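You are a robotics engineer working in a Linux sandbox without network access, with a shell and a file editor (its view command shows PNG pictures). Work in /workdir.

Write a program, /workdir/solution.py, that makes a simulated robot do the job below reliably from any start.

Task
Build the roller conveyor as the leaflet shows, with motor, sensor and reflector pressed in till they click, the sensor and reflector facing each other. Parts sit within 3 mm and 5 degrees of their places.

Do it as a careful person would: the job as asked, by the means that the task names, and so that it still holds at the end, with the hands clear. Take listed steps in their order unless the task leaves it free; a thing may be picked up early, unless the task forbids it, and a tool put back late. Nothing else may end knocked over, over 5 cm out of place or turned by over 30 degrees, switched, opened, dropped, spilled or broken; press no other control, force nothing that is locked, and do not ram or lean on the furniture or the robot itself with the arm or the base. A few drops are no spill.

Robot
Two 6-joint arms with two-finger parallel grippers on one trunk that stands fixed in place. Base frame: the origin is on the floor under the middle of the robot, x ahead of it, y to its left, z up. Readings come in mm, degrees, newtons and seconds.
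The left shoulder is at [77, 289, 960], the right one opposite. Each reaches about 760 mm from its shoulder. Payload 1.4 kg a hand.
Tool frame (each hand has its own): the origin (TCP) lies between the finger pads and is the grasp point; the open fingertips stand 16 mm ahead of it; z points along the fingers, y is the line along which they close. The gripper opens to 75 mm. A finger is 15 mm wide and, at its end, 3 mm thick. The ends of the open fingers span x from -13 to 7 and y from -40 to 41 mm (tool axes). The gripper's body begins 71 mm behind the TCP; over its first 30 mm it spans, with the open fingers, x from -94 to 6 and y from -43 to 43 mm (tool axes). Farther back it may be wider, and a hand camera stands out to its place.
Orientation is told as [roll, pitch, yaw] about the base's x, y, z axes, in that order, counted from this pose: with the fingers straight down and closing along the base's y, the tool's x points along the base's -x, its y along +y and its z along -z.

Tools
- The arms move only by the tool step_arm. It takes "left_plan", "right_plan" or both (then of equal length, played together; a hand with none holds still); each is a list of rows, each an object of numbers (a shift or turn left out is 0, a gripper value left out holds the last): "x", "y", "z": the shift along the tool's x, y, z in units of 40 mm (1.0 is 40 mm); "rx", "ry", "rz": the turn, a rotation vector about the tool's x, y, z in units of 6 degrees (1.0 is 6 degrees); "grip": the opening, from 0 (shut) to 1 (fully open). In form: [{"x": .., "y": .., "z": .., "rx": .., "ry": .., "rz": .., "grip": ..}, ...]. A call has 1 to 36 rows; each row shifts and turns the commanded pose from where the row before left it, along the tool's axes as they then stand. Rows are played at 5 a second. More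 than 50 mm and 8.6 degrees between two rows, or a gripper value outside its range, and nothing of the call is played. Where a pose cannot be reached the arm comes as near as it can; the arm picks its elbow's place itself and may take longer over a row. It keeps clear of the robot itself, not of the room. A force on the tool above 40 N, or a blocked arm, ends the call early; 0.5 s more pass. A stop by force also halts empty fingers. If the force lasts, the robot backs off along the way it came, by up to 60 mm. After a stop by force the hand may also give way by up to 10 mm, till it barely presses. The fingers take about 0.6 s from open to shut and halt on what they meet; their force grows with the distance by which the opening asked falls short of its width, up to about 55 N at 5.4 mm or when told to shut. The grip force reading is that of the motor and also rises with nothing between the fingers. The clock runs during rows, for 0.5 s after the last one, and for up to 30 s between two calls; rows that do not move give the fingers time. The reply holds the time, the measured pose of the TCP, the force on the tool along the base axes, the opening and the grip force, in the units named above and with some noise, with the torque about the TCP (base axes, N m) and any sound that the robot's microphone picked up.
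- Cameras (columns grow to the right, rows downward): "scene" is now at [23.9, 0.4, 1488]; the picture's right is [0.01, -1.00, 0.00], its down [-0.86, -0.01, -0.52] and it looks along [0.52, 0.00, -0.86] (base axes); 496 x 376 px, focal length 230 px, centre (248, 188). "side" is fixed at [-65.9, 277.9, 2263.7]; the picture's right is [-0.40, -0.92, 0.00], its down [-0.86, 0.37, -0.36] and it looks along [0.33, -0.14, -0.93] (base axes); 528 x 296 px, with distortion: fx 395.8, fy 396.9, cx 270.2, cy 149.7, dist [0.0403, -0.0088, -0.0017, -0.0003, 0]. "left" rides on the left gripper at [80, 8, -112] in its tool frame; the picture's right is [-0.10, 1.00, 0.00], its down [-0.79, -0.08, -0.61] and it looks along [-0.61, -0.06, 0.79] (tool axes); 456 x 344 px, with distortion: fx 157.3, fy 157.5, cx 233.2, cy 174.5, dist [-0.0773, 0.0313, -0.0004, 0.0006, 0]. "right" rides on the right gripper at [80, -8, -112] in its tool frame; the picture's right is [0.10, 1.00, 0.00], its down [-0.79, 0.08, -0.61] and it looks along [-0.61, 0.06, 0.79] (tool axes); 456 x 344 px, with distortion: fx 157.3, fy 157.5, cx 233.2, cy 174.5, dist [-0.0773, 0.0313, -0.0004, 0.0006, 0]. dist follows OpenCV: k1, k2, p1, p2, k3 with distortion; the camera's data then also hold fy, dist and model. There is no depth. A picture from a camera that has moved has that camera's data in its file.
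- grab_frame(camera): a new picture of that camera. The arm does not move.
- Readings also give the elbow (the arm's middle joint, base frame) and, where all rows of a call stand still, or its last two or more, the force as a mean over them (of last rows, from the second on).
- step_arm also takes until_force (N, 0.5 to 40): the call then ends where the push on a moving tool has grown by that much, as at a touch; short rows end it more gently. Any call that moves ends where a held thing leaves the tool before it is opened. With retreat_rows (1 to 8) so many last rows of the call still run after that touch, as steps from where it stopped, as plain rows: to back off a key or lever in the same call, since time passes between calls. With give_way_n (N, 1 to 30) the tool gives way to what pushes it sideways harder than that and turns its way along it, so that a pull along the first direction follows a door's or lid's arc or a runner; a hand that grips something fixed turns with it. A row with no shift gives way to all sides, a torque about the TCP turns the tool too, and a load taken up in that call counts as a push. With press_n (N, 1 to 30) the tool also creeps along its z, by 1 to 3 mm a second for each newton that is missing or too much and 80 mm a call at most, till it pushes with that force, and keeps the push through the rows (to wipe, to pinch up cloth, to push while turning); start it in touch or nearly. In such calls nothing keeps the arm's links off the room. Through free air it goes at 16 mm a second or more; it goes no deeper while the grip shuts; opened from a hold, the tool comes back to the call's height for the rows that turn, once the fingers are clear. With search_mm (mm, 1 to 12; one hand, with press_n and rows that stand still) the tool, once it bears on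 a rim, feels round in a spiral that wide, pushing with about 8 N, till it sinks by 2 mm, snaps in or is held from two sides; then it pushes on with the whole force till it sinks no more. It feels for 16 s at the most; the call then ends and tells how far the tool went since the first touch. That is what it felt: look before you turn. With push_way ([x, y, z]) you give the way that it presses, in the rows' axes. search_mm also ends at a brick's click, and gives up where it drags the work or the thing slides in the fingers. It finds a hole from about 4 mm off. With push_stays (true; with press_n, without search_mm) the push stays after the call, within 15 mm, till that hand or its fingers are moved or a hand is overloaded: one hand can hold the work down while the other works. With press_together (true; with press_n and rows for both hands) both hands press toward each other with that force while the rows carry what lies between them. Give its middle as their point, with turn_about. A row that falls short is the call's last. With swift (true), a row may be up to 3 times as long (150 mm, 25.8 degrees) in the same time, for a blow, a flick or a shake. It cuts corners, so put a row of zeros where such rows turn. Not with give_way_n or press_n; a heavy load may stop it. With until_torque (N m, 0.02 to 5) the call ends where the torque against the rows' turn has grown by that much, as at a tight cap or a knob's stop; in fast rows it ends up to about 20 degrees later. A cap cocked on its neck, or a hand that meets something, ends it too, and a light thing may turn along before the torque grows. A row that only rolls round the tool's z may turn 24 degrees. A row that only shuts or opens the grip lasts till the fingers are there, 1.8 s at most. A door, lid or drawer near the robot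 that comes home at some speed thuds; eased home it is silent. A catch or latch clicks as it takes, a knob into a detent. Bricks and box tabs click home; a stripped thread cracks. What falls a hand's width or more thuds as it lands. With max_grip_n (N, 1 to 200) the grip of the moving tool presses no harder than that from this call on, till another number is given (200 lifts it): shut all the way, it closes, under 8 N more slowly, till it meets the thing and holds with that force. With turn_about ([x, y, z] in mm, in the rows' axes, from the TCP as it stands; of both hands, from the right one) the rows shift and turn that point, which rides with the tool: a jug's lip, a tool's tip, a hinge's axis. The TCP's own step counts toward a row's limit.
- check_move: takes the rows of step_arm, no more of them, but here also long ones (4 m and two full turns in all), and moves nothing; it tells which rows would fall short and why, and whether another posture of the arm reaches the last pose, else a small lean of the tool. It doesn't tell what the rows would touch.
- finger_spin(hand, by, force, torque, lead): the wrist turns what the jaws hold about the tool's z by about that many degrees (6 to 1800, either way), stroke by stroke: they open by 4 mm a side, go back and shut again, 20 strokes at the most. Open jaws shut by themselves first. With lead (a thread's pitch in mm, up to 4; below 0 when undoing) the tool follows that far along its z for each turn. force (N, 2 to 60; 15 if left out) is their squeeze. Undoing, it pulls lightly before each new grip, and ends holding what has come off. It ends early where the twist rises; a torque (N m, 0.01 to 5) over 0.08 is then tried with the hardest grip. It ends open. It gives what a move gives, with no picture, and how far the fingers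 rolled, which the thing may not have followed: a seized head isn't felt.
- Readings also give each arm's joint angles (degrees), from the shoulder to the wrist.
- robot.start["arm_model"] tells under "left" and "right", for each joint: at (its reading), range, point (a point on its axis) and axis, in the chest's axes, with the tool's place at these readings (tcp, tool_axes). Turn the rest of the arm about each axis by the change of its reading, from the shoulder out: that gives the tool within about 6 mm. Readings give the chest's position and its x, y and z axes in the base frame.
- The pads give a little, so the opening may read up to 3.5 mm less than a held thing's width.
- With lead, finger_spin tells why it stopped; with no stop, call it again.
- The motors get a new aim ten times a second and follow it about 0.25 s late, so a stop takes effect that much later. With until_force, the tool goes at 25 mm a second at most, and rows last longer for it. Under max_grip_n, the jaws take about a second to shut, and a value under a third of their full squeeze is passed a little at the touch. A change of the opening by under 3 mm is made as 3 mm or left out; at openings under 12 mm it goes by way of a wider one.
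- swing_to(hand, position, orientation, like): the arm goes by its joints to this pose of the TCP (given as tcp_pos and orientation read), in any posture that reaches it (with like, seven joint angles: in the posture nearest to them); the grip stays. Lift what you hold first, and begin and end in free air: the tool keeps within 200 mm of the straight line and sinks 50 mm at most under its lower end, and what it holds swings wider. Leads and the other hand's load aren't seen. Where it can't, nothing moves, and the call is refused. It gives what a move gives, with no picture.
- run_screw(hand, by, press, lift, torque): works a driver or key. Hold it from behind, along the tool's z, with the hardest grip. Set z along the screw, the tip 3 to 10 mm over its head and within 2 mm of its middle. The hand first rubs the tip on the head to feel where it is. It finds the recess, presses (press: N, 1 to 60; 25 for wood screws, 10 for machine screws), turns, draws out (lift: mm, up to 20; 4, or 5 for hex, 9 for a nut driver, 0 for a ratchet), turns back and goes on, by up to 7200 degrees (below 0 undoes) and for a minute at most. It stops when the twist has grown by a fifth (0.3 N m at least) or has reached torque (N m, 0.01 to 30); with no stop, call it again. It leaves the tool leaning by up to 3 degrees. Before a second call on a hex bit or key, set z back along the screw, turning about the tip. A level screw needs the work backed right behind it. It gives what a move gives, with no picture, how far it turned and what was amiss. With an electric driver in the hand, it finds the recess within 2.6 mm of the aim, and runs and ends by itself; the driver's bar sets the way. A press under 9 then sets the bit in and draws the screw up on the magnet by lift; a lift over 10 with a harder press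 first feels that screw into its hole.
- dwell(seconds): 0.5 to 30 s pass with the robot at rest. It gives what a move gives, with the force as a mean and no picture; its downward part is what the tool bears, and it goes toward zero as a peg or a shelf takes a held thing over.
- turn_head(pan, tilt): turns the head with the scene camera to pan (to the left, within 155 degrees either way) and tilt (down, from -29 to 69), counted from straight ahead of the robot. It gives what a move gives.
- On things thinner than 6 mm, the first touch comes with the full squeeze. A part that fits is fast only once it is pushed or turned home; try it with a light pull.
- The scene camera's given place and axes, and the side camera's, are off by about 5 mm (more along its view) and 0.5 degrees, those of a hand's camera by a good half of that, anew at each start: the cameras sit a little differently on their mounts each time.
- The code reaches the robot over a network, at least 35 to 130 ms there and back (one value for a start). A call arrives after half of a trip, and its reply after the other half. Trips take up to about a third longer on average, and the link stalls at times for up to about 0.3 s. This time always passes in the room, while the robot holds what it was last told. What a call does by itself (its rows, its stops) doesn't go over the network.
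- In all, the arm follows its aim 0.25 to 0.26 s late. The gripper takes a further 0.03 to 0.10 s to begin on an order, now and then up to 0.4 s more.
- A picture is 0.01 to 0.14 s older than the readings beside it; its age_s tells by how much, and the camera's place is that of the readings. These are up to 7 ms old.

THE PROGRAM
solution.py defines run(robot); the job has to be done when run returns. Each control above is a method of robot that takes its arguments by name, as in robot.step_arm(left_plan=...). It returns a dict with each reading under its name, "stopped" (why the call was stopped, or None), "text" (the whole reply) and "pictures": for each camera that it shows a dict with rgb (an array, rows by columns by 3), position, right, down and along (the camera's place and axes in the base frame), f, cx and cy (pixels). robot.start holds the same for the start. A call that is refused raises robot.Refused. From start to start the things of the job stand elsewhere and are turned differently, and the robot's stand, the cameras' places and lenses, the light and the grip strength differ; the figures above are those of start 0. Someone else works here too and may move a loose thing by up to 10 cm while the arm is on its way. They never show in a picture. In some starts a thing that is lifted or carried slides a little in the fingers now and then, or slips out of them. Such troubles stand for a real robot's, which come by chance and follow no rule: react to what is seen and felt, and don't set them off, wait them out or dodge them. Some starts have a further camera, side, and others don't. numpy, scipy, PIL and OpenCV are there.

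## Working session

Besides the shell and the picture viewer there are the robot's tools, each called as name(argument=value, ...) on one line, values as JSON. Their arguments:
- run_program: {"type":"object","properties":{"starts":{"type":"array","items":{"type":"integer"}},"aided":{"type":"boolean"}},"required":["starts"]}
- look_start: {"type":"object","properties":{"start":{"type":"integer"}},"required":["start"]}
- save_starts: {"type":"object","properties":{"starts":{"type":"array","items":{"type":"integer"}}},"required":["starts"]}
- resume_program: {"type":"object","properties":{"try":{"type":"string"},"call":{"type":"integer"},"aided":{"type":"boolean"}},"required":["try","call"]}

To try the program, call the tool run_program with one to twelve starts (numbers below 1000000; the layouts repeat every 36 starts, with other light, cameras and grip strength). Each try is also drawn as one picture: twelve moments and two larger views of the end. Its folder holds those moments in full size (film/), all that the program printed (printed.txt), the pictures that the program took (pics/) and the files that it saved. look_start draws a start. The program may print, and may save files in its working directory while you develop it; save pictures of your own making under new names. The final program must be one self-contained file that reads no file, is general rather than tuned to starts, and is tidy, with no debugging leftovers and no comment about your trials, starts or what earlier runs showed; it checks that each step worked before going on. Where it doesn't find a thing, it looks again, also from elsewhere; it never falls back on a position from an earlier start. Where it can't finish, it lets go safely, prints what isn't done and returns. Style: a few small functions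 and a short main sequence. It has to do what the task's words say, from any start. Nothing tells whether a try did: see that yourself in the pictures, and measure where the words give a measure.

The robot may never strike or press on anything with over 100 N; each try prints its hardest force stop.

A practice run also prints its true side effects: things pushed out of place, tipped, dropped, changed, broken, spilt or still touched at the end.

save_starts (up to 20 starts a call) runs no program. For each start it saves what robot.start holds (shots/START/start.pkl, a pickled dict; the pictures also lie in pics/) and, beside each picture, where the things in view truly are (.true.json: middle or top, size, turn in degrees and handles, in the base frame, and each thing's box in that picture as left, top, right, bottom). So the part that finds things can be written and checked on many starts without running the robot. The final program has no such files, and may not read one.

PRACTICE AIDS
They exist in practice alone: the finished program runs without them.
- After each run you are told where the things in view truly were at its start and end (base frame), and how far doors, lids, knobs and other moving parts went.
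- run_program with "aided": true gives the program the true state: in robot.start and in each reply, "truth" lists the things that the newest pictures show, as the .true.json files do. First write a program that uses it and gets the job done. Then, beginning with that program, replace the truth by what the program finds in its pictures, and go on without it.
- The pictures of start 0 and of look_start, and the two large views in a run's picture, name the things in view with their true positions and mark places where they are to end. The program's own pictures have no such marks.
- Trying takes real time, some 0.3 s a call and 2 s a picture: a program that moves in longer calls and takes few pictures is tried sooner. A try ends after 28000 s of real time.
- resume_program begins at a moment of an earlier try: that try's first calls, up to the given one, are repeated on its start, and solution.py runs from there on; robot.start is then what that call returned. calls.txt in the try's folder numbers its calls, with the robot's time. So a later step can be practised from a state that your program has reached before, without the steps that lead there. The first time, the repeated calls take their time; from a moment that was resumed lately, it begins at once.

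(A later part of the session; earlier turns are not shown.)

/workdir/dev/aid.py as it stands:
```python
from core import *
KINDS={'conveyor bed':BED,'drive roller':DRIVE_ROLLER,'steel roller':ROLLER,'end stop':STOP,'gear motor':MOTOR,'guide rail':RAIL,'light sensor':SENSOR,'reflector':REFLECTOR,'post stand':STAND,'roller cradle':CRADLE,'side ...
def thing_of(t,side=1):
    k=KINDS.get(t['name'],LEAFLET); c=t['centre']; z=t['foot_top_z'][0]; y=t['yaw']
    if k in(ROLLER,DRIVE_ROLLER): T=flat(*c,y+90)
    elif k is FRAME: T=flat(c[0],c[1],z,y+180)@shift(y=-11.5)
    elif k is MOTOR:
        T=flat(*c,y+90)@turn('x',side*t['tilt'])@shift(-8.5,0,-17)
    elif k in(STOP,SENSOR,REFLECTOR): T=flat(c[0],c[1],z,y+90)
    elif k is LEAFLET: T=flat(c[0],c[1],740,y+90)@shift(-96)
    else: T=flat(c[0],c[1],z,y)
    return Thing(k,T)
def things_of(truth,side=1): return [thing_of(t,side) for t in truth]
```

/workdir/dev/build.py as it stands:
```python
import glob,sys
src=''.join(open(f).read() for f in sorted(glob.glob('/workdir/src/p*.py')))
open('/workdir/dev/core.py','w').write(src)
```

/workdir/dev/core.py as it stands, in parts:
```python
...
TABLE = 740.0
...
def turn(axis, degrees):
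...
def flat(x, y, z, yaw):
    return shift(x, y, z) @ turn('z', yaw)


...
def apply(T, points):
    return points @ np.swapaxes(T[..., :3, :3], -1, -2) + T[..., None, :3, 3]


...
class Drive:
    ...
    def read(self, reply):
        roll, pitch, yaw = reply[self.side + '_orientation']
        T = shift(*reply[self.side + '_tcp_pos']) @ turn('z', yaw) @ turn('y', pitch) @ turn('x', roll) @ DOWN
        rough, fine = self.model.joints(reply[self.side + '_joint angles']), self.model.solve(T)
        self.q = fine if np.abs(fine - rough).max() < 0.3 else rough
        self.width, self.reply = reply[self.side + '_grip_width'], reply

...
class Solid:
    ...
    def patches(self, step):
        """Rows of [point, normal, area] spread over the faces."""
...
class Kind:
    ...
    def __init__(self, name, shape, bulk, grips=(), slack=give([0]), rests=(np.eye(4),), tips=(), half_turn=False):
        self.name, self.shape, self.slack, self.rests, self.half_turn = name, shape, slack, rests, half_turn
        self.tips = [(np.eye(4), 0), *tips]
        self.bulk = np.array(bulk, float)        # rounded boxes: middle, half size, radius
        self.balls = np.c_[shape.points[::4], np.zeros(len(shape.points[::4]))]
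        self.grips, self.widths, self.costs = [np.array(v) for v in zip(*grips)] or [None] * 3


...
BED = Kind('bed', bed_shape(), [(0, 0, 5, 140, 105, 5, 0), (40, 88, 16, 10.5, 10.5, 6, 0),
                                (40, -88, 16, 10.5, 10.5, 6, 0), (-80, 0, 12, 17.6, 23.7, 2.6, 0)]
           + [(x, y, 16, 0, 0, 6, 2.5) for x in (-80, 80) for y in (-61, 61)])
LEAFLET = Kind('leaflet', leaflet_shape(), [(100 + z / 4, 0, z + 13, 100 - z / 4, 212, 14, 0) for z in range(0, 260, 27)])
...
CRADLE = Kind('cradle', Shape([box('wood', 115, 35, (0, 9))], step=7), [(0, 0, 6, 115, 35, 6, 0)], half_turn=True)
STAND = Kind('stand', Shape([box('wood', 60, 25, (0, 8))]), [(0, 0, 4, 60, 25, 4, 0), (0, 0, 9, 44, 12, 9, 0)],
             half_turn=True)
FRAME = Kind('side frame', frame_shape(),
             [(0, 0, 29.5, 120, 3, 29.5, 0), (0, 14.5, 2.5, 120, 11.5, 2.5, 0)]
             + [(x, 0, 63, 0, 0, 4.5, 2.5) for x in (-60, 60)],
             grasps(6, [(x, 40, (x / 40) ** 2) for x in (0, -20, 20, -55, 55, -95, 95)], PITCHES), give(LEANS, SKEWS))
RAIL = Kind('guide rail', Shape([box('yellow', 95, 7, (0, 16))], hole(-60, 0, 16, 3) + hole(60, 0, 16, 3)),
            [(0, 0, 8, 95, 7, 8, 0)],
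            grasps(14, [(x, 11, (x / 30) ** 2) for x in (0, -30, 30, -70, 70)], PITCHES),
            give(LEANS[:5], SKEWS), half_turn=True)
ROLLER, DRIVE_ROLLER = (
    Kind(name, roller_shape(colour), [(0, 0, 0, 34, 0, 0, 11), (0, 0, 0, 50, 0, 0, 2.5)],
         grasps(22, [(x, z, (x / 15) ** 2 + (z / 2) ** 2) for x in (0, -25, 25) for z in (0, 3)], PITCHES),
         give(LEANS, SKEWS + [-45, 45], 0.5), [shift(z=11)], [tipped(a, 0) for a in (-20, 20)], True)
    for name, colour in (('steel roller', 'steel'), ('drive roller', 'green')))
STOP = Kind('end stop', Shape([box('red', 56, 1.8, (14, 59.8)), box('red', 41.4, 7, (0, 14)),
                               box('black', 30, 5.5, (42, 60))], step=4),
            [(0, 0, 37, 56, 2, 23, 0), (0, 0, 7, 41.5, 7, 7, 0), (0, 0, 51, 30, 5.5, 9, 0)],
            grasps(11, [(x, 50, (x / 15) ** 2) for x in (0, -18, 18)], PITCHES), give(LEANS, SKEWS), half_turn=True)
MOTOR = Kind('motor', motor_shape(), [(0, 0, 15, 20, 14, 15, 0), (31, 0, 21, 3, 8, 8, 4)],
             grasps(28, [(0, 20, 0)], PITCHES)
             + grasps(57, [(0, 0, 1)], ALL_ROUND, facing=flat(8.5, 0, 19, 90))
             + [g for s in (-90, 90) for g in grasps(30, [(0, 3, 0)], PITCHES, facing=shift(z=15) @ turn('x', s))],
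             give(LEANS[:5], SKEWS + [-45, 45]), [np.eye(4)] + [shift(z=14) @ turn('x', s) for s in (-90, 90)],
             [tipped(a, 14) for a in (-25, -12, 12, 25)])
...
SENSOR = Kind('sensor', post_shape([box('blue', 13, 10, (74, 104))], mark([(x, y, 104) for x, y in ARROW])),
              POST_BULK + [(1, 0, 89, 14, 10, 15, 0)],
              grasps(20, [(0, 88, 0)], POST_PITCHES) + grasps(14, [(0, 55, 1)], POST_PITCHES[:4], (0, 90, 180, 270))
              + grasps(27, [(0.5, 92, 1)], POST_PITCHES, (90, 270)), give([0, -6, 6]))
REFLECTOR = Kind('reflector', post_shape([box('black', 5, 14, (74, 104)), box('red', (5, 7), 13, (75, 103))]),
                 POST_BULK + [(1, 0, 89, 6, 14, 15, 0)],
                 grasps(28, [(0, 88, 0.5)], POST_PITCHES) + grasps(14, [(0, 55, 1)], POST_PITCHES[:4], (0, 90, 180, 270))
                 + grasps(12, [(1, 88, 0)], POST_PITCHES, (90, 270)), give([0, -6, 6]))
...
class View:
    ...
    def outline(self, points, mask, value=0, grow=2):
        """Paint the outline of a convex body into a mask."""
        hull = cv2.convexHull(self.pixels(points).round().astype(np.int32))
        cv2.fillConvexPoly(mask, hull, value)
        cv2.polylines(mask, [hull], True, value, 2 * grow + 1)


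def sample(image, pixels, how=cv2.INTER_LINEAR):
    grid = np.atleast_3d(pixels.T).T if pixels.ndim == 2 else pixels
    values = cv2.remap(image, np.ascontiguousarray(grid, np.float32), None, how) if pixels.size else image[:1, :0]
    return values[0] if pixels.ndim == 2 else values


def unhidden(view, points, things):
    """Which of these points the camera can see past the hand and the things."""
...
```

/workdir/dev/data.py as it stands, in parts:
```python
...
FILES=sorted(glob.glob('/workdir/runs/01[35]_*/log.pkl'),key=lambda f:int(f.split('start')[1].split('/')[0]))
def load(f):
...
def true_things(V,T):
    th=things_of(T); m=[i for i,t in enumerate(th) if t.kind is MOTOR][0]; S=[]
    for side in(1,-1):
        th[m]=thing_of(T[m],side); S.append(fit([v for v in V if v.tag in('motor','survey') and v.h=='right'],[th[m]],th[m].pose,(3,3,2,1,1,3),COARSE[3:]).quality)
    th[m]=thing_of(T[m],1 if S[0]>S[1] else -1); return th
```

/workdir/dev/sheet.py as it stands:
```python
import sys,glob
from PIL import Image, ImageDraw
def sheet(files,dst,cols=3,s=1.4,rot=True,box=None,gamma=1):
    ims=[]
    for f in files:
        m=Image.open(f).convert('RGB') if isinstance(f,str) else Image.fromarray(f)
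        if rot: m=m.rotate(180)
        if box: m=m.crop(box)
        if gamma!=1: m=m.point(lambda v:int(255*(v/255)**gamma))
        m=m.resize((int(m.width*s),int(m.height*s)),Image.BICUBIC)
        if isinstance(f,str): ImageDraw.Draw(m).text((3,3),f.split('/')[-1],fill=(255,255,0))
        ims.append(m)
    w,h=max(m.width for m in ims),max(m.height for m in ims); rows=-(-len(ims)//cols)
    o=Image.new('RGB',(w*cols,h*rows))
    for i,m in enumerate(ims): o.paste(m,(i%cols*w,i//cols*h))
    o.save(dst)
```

View /workdir/view/a.png

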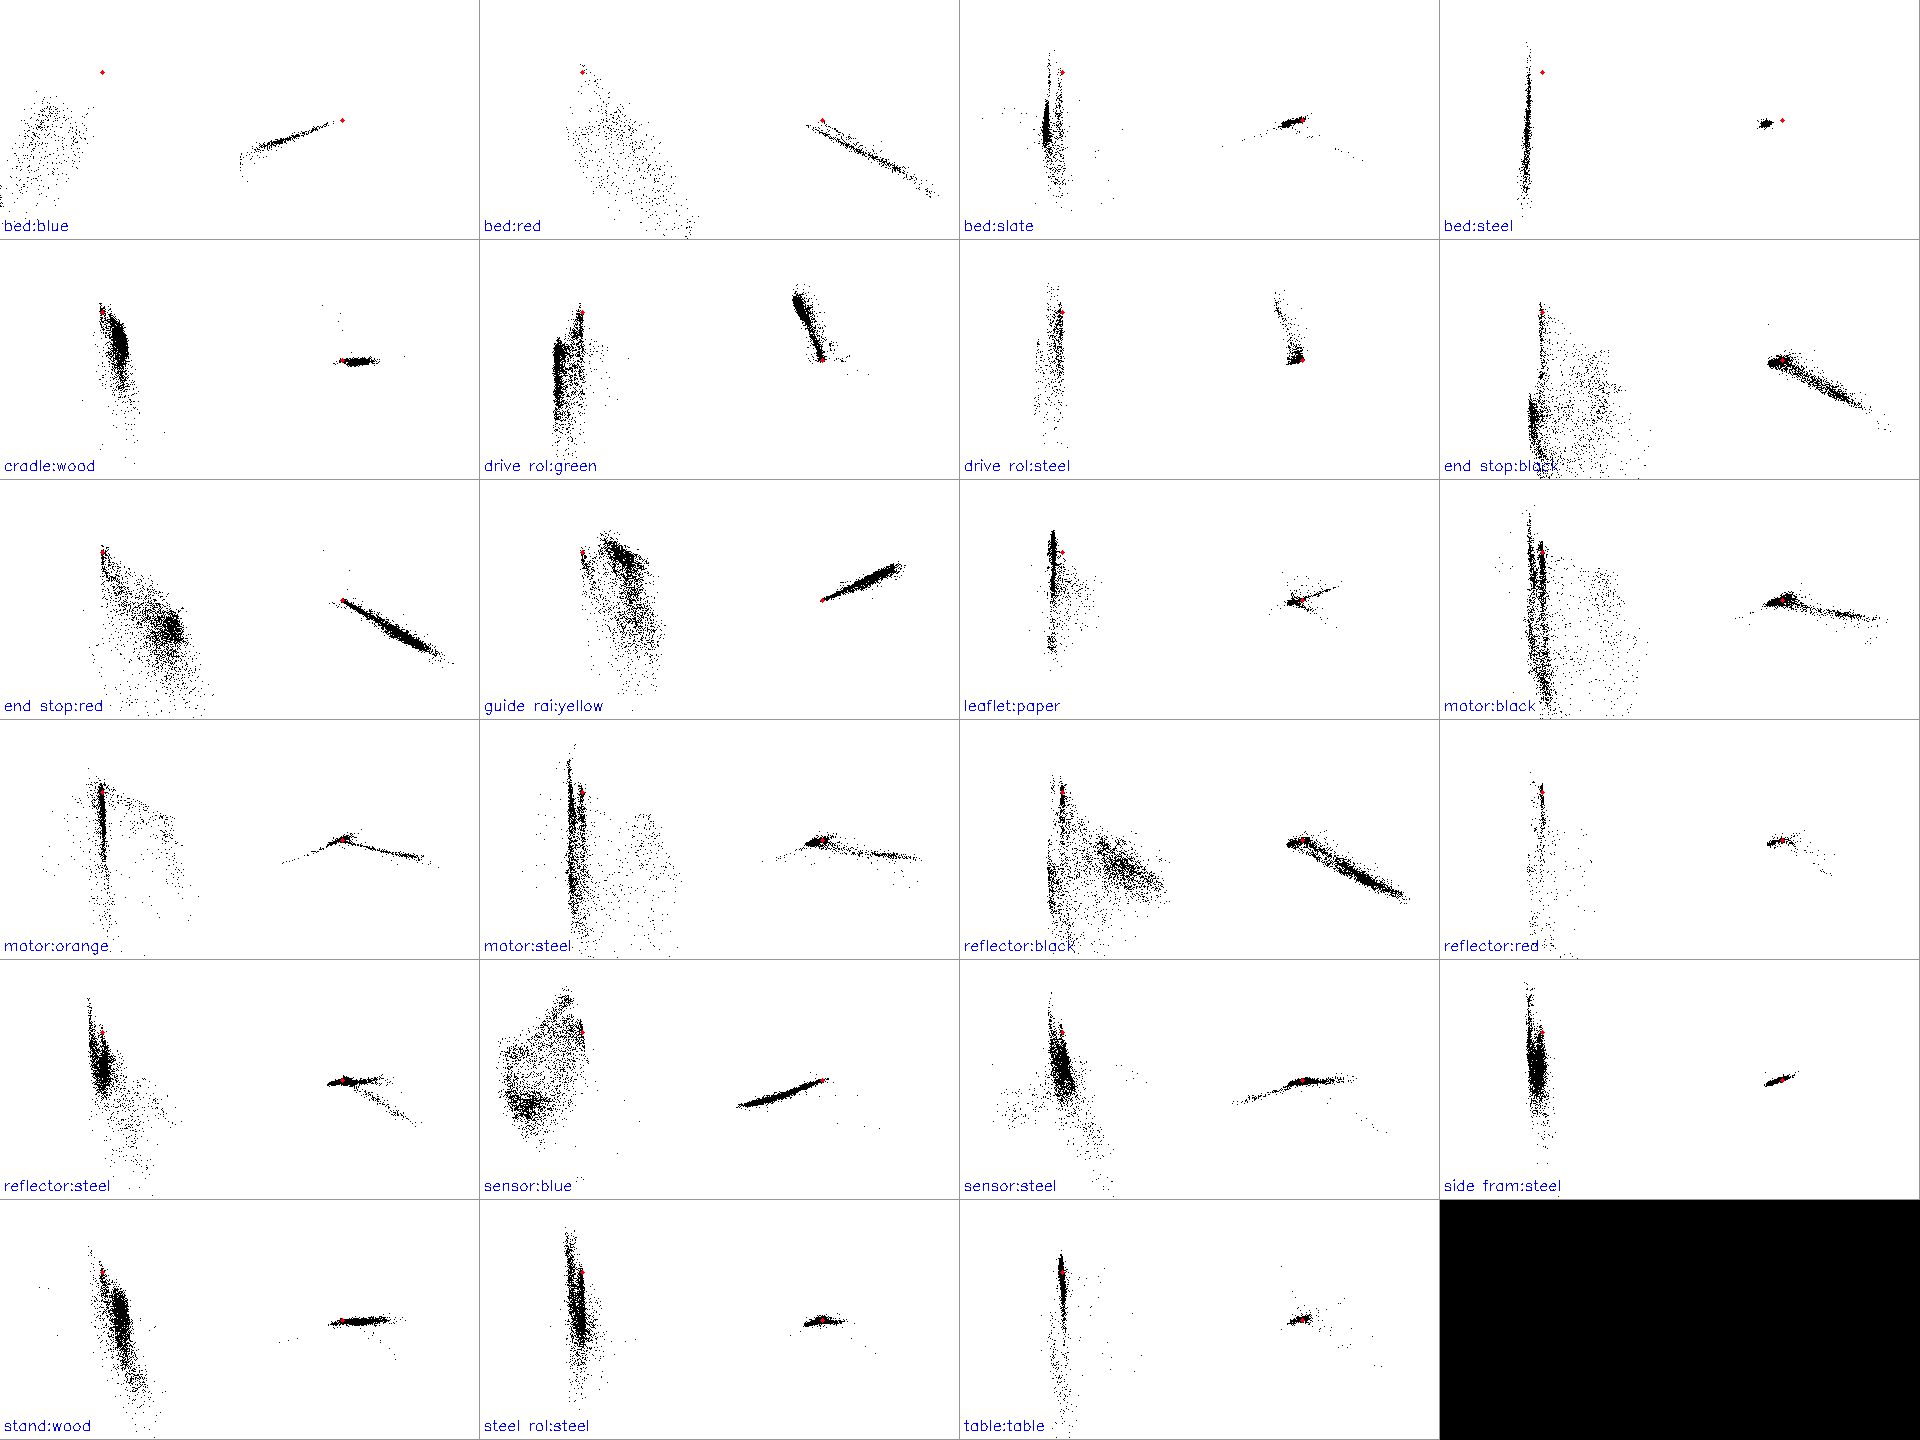

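```bash
cd /workdir/dev; export OMP_NUM_THREADS=1 OPENBLAS_NUM_THREADS=1
sed -i "s/T=flat(\*c,y+90)@turn('x',side/T=flat(*c,y-90)@turn('x',side/; s/T=flat(c\[0\],c\[1\],z,y+90)/T=flat(c[0],c[1],z,y-90)/" aid.py; grep -n "y-90" aid.py
cat > ../src/p7_find.py <<'E'

# ---------------------------------------------------------------- finding things on the table

COLOURS = {      # lightness and its spread, then redness and greenness, all as against the table's
    'table': (0, 0.16, 0, 0), 'paper': (0.05, 0.2, -0.05, -0.01), 'steel': (-0.4, 0.4, -0.04, -0.008),
    'slate': (-0.7, 0.2, -0.09, -0.02), 'black': (-1.4, 0.4, -0.05, -0.015), 'wood': (-0.45, 0.3, 0.11, -0.01),
    'yellow': (-0.35, 0.45, 0.28, 0.09), 'red': (-0.9, 0.45, 0.35, -0.15), 'orange': (-0.7, 0.45, 0.39, -0.07),
    'green': (-0.7, 0.4, -0.14, 0.22), 'blue': (-0.7, 0.45, -0.32, -0.09)}
WHOLE_TABLE = np.array([(150, -620), (800, 680)])


def grid(area, step, z):
    x, y = np.meshgrid(*[np.arange(low, high, step) for low, high in area.T], indexing='ij')
    return np.dstack([x, y, 0 * x + z])


def table_colour(views):
    points = grid(WHOLE_TABLE + [(80, 150), (-200, -150)], 20, TABLE).reshape(-1, 3)
    return np.median(np.concatenate([sample(v.rgb, v.pixels(points[unhidden(v, points, [])])) for v in views]), 0)


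def likeness(rgb, colour):
    """How like a colour these pixels are, from 0 to 1; they are given in units of the table's colour."""
    light, spread, *hue = COLOURS[colour]
    r, g, b = np.moveaxis(rgb, -1, 0)
    total, hue = r + g + b + 0.15, complex(*hue)
    off = ((r - b + 1j * (g - (r + b) / 2)) / total - hue) * np.exp(-1j * np.angle(hue))
    along, across = 0.014 + 0.3 * abs(hue), 0.012 + 0.07 * abs(hue)
    return np.exp(-0.5 * (((np.log(total / 3.15) - light) / spread) ** 2 + (off.real / along) ** 2 + (off.imag / across) ** 2))


def evidence(view, pixels, colour):
    """1 where the pixels have this colour, -1 where they show the table, 0 where they show something else."""
    rgb = sample(view.rgb, pixels) / view.white
    return np.log((likeness(rgb, colour) + 0.05) / (likeness(rgb, 'table') + 0.05)) / 3


def table_outline(view):
    points = grid(WHOLE_TABLE, 10, TABLE)
    bare = np.uint8(likeness(sample(view.rgb, view.pixels(points)) / view.white, 'table') > 0.1)
    return cv2.convexHull(np.float32(points[cv2.erode(bare, np.ones((3, 3))) > 0, :2]))


def unexplained(view, things):
    """A mask of the pixels that none of these things accounts for."""
    mask = view.mask.copy()
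    for thing in things:
        for solid in thing.kind.shape.solids:
            corners = apply(thing.pose, solid.corners)
            if solid.colour != 'wood' and apply(inv(view.pose), corners)[:, 2].min() > 10:
                view.outline(corners, mask, grow=1)
    return mask


def probes(shape, rest):
    """Rows of point, what to look for there (a colour, or an edge's doubled direction) and weight."""
    def some(rows, count):
        return rows[np.random.default_rng(0).permutation(len(rows))[:count]]

    rows, shares = [], {c: np.sqrt(shape.patches[shape.colours == c, 6].sum()) for c in dict.fromkeys(shape.colours)}
    for colour, share in shares.items():
        points = some(shape.patches[shape.colours == colour, :3], 40 // len(shares))
        rows += [(point, colour, share / sum(shares.values()) / len(points)) for point in apply(rest, points)]
    edges = np.c_[apply(rest, shape.points), shape.tangents @ rest[:3, :3].T]
    edges = some(edges[np.abs(edges[:, 5]) < 0.1], 50)
    return rows + [(e[:3], 'edge', -complex(e[3], -e[4]) ** 2 * 1.5 / len(edges)) for e in edges]


def layer(views, masks, points, features):
    """What the views tell about a level grid of points: maps of colour evidence and of doubled edge directions."""
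    maps, count = {f: 0 for f in features}, 1
    for view, mask in zip(views, masks):
        pixels = view.pixels(points)
        free = sample(mask, pixels, cv2.INTER_NEAREST) * np.float32(view.weight)
        count = count + sample(view.mask, pixels, cv2.INTER_NEAREST) * np.float32(view.weight)
        for feature in features:
            if feature == 'edge':
                dx, dy = np.gradient(np.log(sample(view.light, pixels) + 4))
                slope = (dx + 1j * dy).reshape(*dx.shape[:2], 3).sum(2) / 3
                maps[feature] += free * slope ** 2 / (np.abs(slope) ** 2 + 0.1 ** 2)
            else:
                maps[feature] += free * evidence(view, pixels, feature)
    return {f: (m / count).astype(np.complex64 if f == 'edge' else np.float32) for f, m in maps.items()}


def proposals(views, kind, area, outline, things, count=5):
    """Try a kind of thing in every resting pose within an area; return the likeliest distinct poses."""
    step = max(4, kind.shape.radius / 28)
    margin = int(1.5 * kind.shape.radius / step) + 1
    spots, wide = grid(area, step, TABLE), grid(area + np.array([[-margin], [margin + 1]]) * step, step, TABLE)
    allowed = np.zeros(spots.shape[:2], np.uint8)
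    cv2.fillConvexPoly(allowed, np.int32((outline[:, 0] - area[0]) / step)[:, ::-1], 1)
    masks, found = [unexplained(view, things) for view in views], []
    for rest in kind.rests:
        points, features, weights = (np.array(column) for column in zip(*probes(kind.shape, rest)))
        levels = np.round(points[:, 2] / (1.5 * step)) * 1.5 * step
        layers = {z: layer(views, masks, wide + [0, 0, z + kind.raised], set(features[levels == z])) for z in set(levels)}
        for yaw in np.arange(0, 180 if kind.half_turn else 360, min(12, 80 * step / kind.shape.radius)):
            cells, total = np.round(apply(turn('z', yaw), points)[:, :2] / step).astype(int) + margin, 0
            for (i, j), z, feature, weight in zip(cells, levels, features, weights):
                window = layers[z][feature][i:i + len(spots), j:j + spots.shape[1]]
                total += (window * np.complex64(weight * np.exp(-2j * np.radians(yaw)))).real if feature == 'edge' \
                    else window * np.float32(weight.real)
            peaks = np.flatnonzero((total == cv2.dilate(total, np.ones((5, 5)))) & (allowed > 0) & (total > 0))
            found += [(total.flat[i], flat(*spots.reshape(-1, 3)[i], yaw) @ rest)
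                      for i in peaks[np.argsort(-total.flat[peaks])[:4]]]
    chosen = []
    for score, pose in sorted(found, key=lambda f: -f[0]):
        if len(chosen) < count and all(distance(kind, pose, other) > 3 * step + 0.15 * kind.shape.radius for _, other in chosen):
            chosen.append((score, pose))
    return chosen


def distance(kind, A, B):
    """How far the corners of a thing move between two poses."""
    corners = kind.shape.corners
    return min(norm(apply(A @ turn('z', 180 * half), corners) - apply(B, corners), axis=1).max() for half in {0, kind.half_turn})
E
python - <<'E'
import re
p='/workdir/src/p3_shapes.py'; s=open(p).read()
s=s.replace("        self.tips = [(np.eye(4), 0), *tips]\n","        self.tips = [(np.eye(4), 0), *tips]\n        self.raised = 0\n")
open(p,'w').write(s)
E
python build.py
cat > d3.py <<'E'
from data import *
import core
SENSOR.raised=REFLECTOR.raised=8; ROLLER.raised=DRIVE_ROLLER.raised=3
ORD=[BED,LEAFLET,RAIL,RAIL,DRIVE_ROLLER,CRADLE,STAND,STOP,SENSOR,REFLECTOR,MOTOR,FRAME,FRAME]+[ROLLER]*4
mode=sys.argv[1]
for f in [FILES[int(i)] for i in sys.argv[2:]] or FILES:
    V,T,arms=load(f); th=true_things(V,T); t0=time.time()
    for h in('scene','left','right'):
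        w=table_colour([v for v in V if v.h==h and v.tag in('scene','bed')])
        for v in V:
            v.weight=1
            if v.h==h: v.white=w
    out=table_outline(V[0]); U=[v for v in V if v.tag in(('scene',) if mode=='s' else('scene','survey'))]; known=[]; txt=[]
    for k in ORD:
        P=proposals(U,k,WHOLE_TABLE,out,known); C=[t for t in th if t.kind is k and t not in known]
        D=np.array([[distance(k,p,t.pose) for t in C] for s,p in P]); r=np.flatnonzero(D.min(1)<25+.05*k.shape.radius)
        if len(r): r=r[0]; known.append(C[D[r].argmin()]); txt.append(f'{k.name[:4]}{"!%d"%r if r else ""} {P[r][0]:.2f}/{D[r].min():.0f}')
        else: known.append(C[0]); txt.append(f'{k.name[:4]} MISS {D.min():.0f}')
    print(f[18:-8],' '.join(txt),f'{time.time()-t0:.0f}s',flush=True)
E
python d3.py s 0 1 2 3 & python d3.py m 0 1; wait
```

```text
8:        T=flat(*c,y-90)@turn('x',side*t['tilt'])@shift(-8.5,0,-17)
9:    elif k in(STOP,SENSOR,REFLECTOR): T=flat(c[0],c[1],z,y-90)Traceback (most recent call last):
  File "/workdir/dev/d3.py", line 15, in <module>
    P=proposals(U,k,WHOLE_TABLE,out,known); C=[t for t in th if t.kind is k and t not in known]
  File "/workdir/dev/core.py", line 1013, in proposals
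    layers = {z: layer(views, masks, wide + [0, 0, z + kind.raised], set(features[levels == z])) for z in set(levels)}
                 ~~~~~^^^^^^^^^^^^^^^^^^^^^^^^^^^^^^^^^^^^^^^^^^^^^^^^^^^^^^^^^^^^^^^^^^^^^^^^^^
  File "/workdir/dev/core.py", line 994, in layer
    dx, dy = np.gradient(np.log(sample(view.light, pixels) + 4))
    ^^^^^^
ValueError: too many values to unpack (expected 2)
Traceback (most recent call last):
  File "/workdir/dev/d3.py", line 15, in <module>
    P=proposals(U,k,WHOLE_TABLE,out,known); C=[t for t in th if t.kind is k and t not in known]
  File "/workdir/dev/core.py", line 1013, in proposals
    layers = {z: layer(views, masks, wide + [0, 0, z + kind.raised], set(features[levels == z])) for z in set(levels)}
                 ~~~~~^^^^^^^^^^^^^^^^^^^^^^^^^^^^^^^^^^^^^^^^^^^^^^^^^^^^^^^^^^^^^^^^^^^^^^^^^^
  File "/workdir/dev/core.py", line 994, in layer
    dx, dy = np.gradient(np.log(sample(view.light, pixels) + 4))
    ^^^^^^
ValueError: too many values to unpack (expected 2)
```

```bash
cd /workdir/dev; export OMP_NUM_THREADS=1 OPENBLAS_NUM_THREADS=1; wc -l ../src/*
python - <<'E'
p='/workdir/src/p7_find.py'; s=open(p).read()
s=s.replace("""np.gradient(np.log(sample(view.light, pixels) + 4))
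                slope = (dx + 1j * dy).reshape(*dx.shape[:2], 3).sum(2) / 3
""","""np.gradient(np.log(sample(view.light, pixels) @ np.ones(3, np.float32) + 12))
                slope = dx + 1j * dy
""")
open(p,'w').write(s)
E
python build.py
python d3.py s 0 1 2 3 & python d3.py m 0 1; wait
```

```text
   66 ../src/p1_base.py
  133 ../src/p2_arm.py
  239 ../src/p3_shapes.py
  147 ../src/p4_plan.py
  132 ../src/p5_vision.py
  199 ../src/p6_hand.py
  117 ../src/p7_find.py
 1033 total
start0 bed 0.74/8 leaf 0.99/13 guid 0.84/4 guid 0.79/11 driv!1 0.52/13 crad 0.85/9 stan 0.84/9 end  0.59/13 sens 0.53/13 refl MISS 209 moto MISS 62 side 0.74/5 side MISS 648 stee 0.74/5 stee 0.71/10 stee 0.58/19 stee 0.50/5 4s
start1 bed 0.75/4 leaf MISS 38 guid 0.80/6 guid 0.80/6 driv 0.61/15 crad 0.79/2 stan 0.83/5 end  0.57/2 sens!1 0.53/10 refl MISS 250 moto MISS 594 side 0.79/10 side 0.75/6 stee 0.74/7 stee 0.71/4 stee 0.65/22 stee 0.63/26 4s
start0 bed 1.19/3 leaf 1.12/19 guid 1.15/4 guid 0.98/11 driv 0.75/13 crad 1.15/5 stan 1.11/5 end  0.67/16 sens 0.64/8 refl!3 0.37/12 moto MISS 350 side 1.00/6 side MISS 746 stee 1.07/10 stee 1.05/11 stee 0.80/5 stee 0.79/22 11s
start4 bed 0.73/11 leaf 0.90/18 guid 0.80/8 guid 0.63/3 driv 0.60/12 crad 0.76/5 stan 0.87/8 end  0.55/8 sens 0.48/9 refl MISS 273 moto MISS 192 side 0.57/13 side!2 0.46/7 stee 0.78/11 stee 0.51/21 stee 0.47/24 stee 0.45/21 4s
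start7 bed 0.82/12 leaf MISS 45 guid 0.85/14 guid 0.85/12 driv 0.60/5 crad 1.00/8 stan 0.94/7 end  0.60/8 sens MISS 438 refl MISS 313 moto MISS 51 side 0.73/15 side MISS 824 stee 0.72/10 stee 0.69/4 stee 0.68/5 stee 0.63/15 4s
start1 bed 1.11/4 leaf 1.06/20 guid 0.98/6 guid 0.95/3 driv 0.75/15 crad 0.84/2 stan 1.01/9 end  0.79/6 sens!1 0.48/11 refl MISS 284 moto MISS 591 side 0.97/8 side!1 0.74/22 stee 0.94/11 stee 0.92/7 stee 0.90/18 stee 0.88/17 11s
```

```bash
cd /workdir/dev; export OMP_NUM_THREADS=1 OPENBLAS_NUM_THREADS=1
cat > d4.py <<'E'
from data import *
from sheet import sheet
SENSOR.raised=REFLECTOR.raised=8; ROLLER.raised=DRIVE_ROLLER.raised=3
ims=[]
for i in(0,3):
    V,T,arms=load(FILES[i]); th=true_things(V,T); v=V[0]; v.white=table_colour([v]); v.weight=1
    out=table_outline(v); im=cv2.resize(v.rgb,None,fx=2,fy=2)
    cv2.polylines(im,[np.int32(2*v.pixels(np.c_[out[:,0],np.full(len(out),740)]))],True,(255,255,255))
    for k,c in((MOTOR,(255,128,0)),(REFLECTOR,(255,0,0)),(FRAME,(0,255,255))):
        for s,p in proposals([v],k,WHOLE_TABLE,out,[t for t in th if t.kind not in(k,ROLLER)]):
            u=v.pixels(apply(p,k.shape.corners))*2
            cv2.polylines(im,[cv2.convexHull(np.int32(u))],True,c); cv2.putText(im,f'{s:.2f}',np.int32(u.max(0)),0,.4,c)
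    ims.append(im[:600])
    r=v.rgb/v.white
    ims.append(cv2.resize(np.uint8(127+127*np.dstack([np.log((likeness(r,c)+.05)/(likeness(r,'table')+.05))/3.05 for c in('orange','steel','black')])),None,fx=2,fy=2)[:600])
sheet(ims,'/workdir/view/a.png',cols=2,s=1,rot=False)
E
python d4.py
```

```text
(no output)
```

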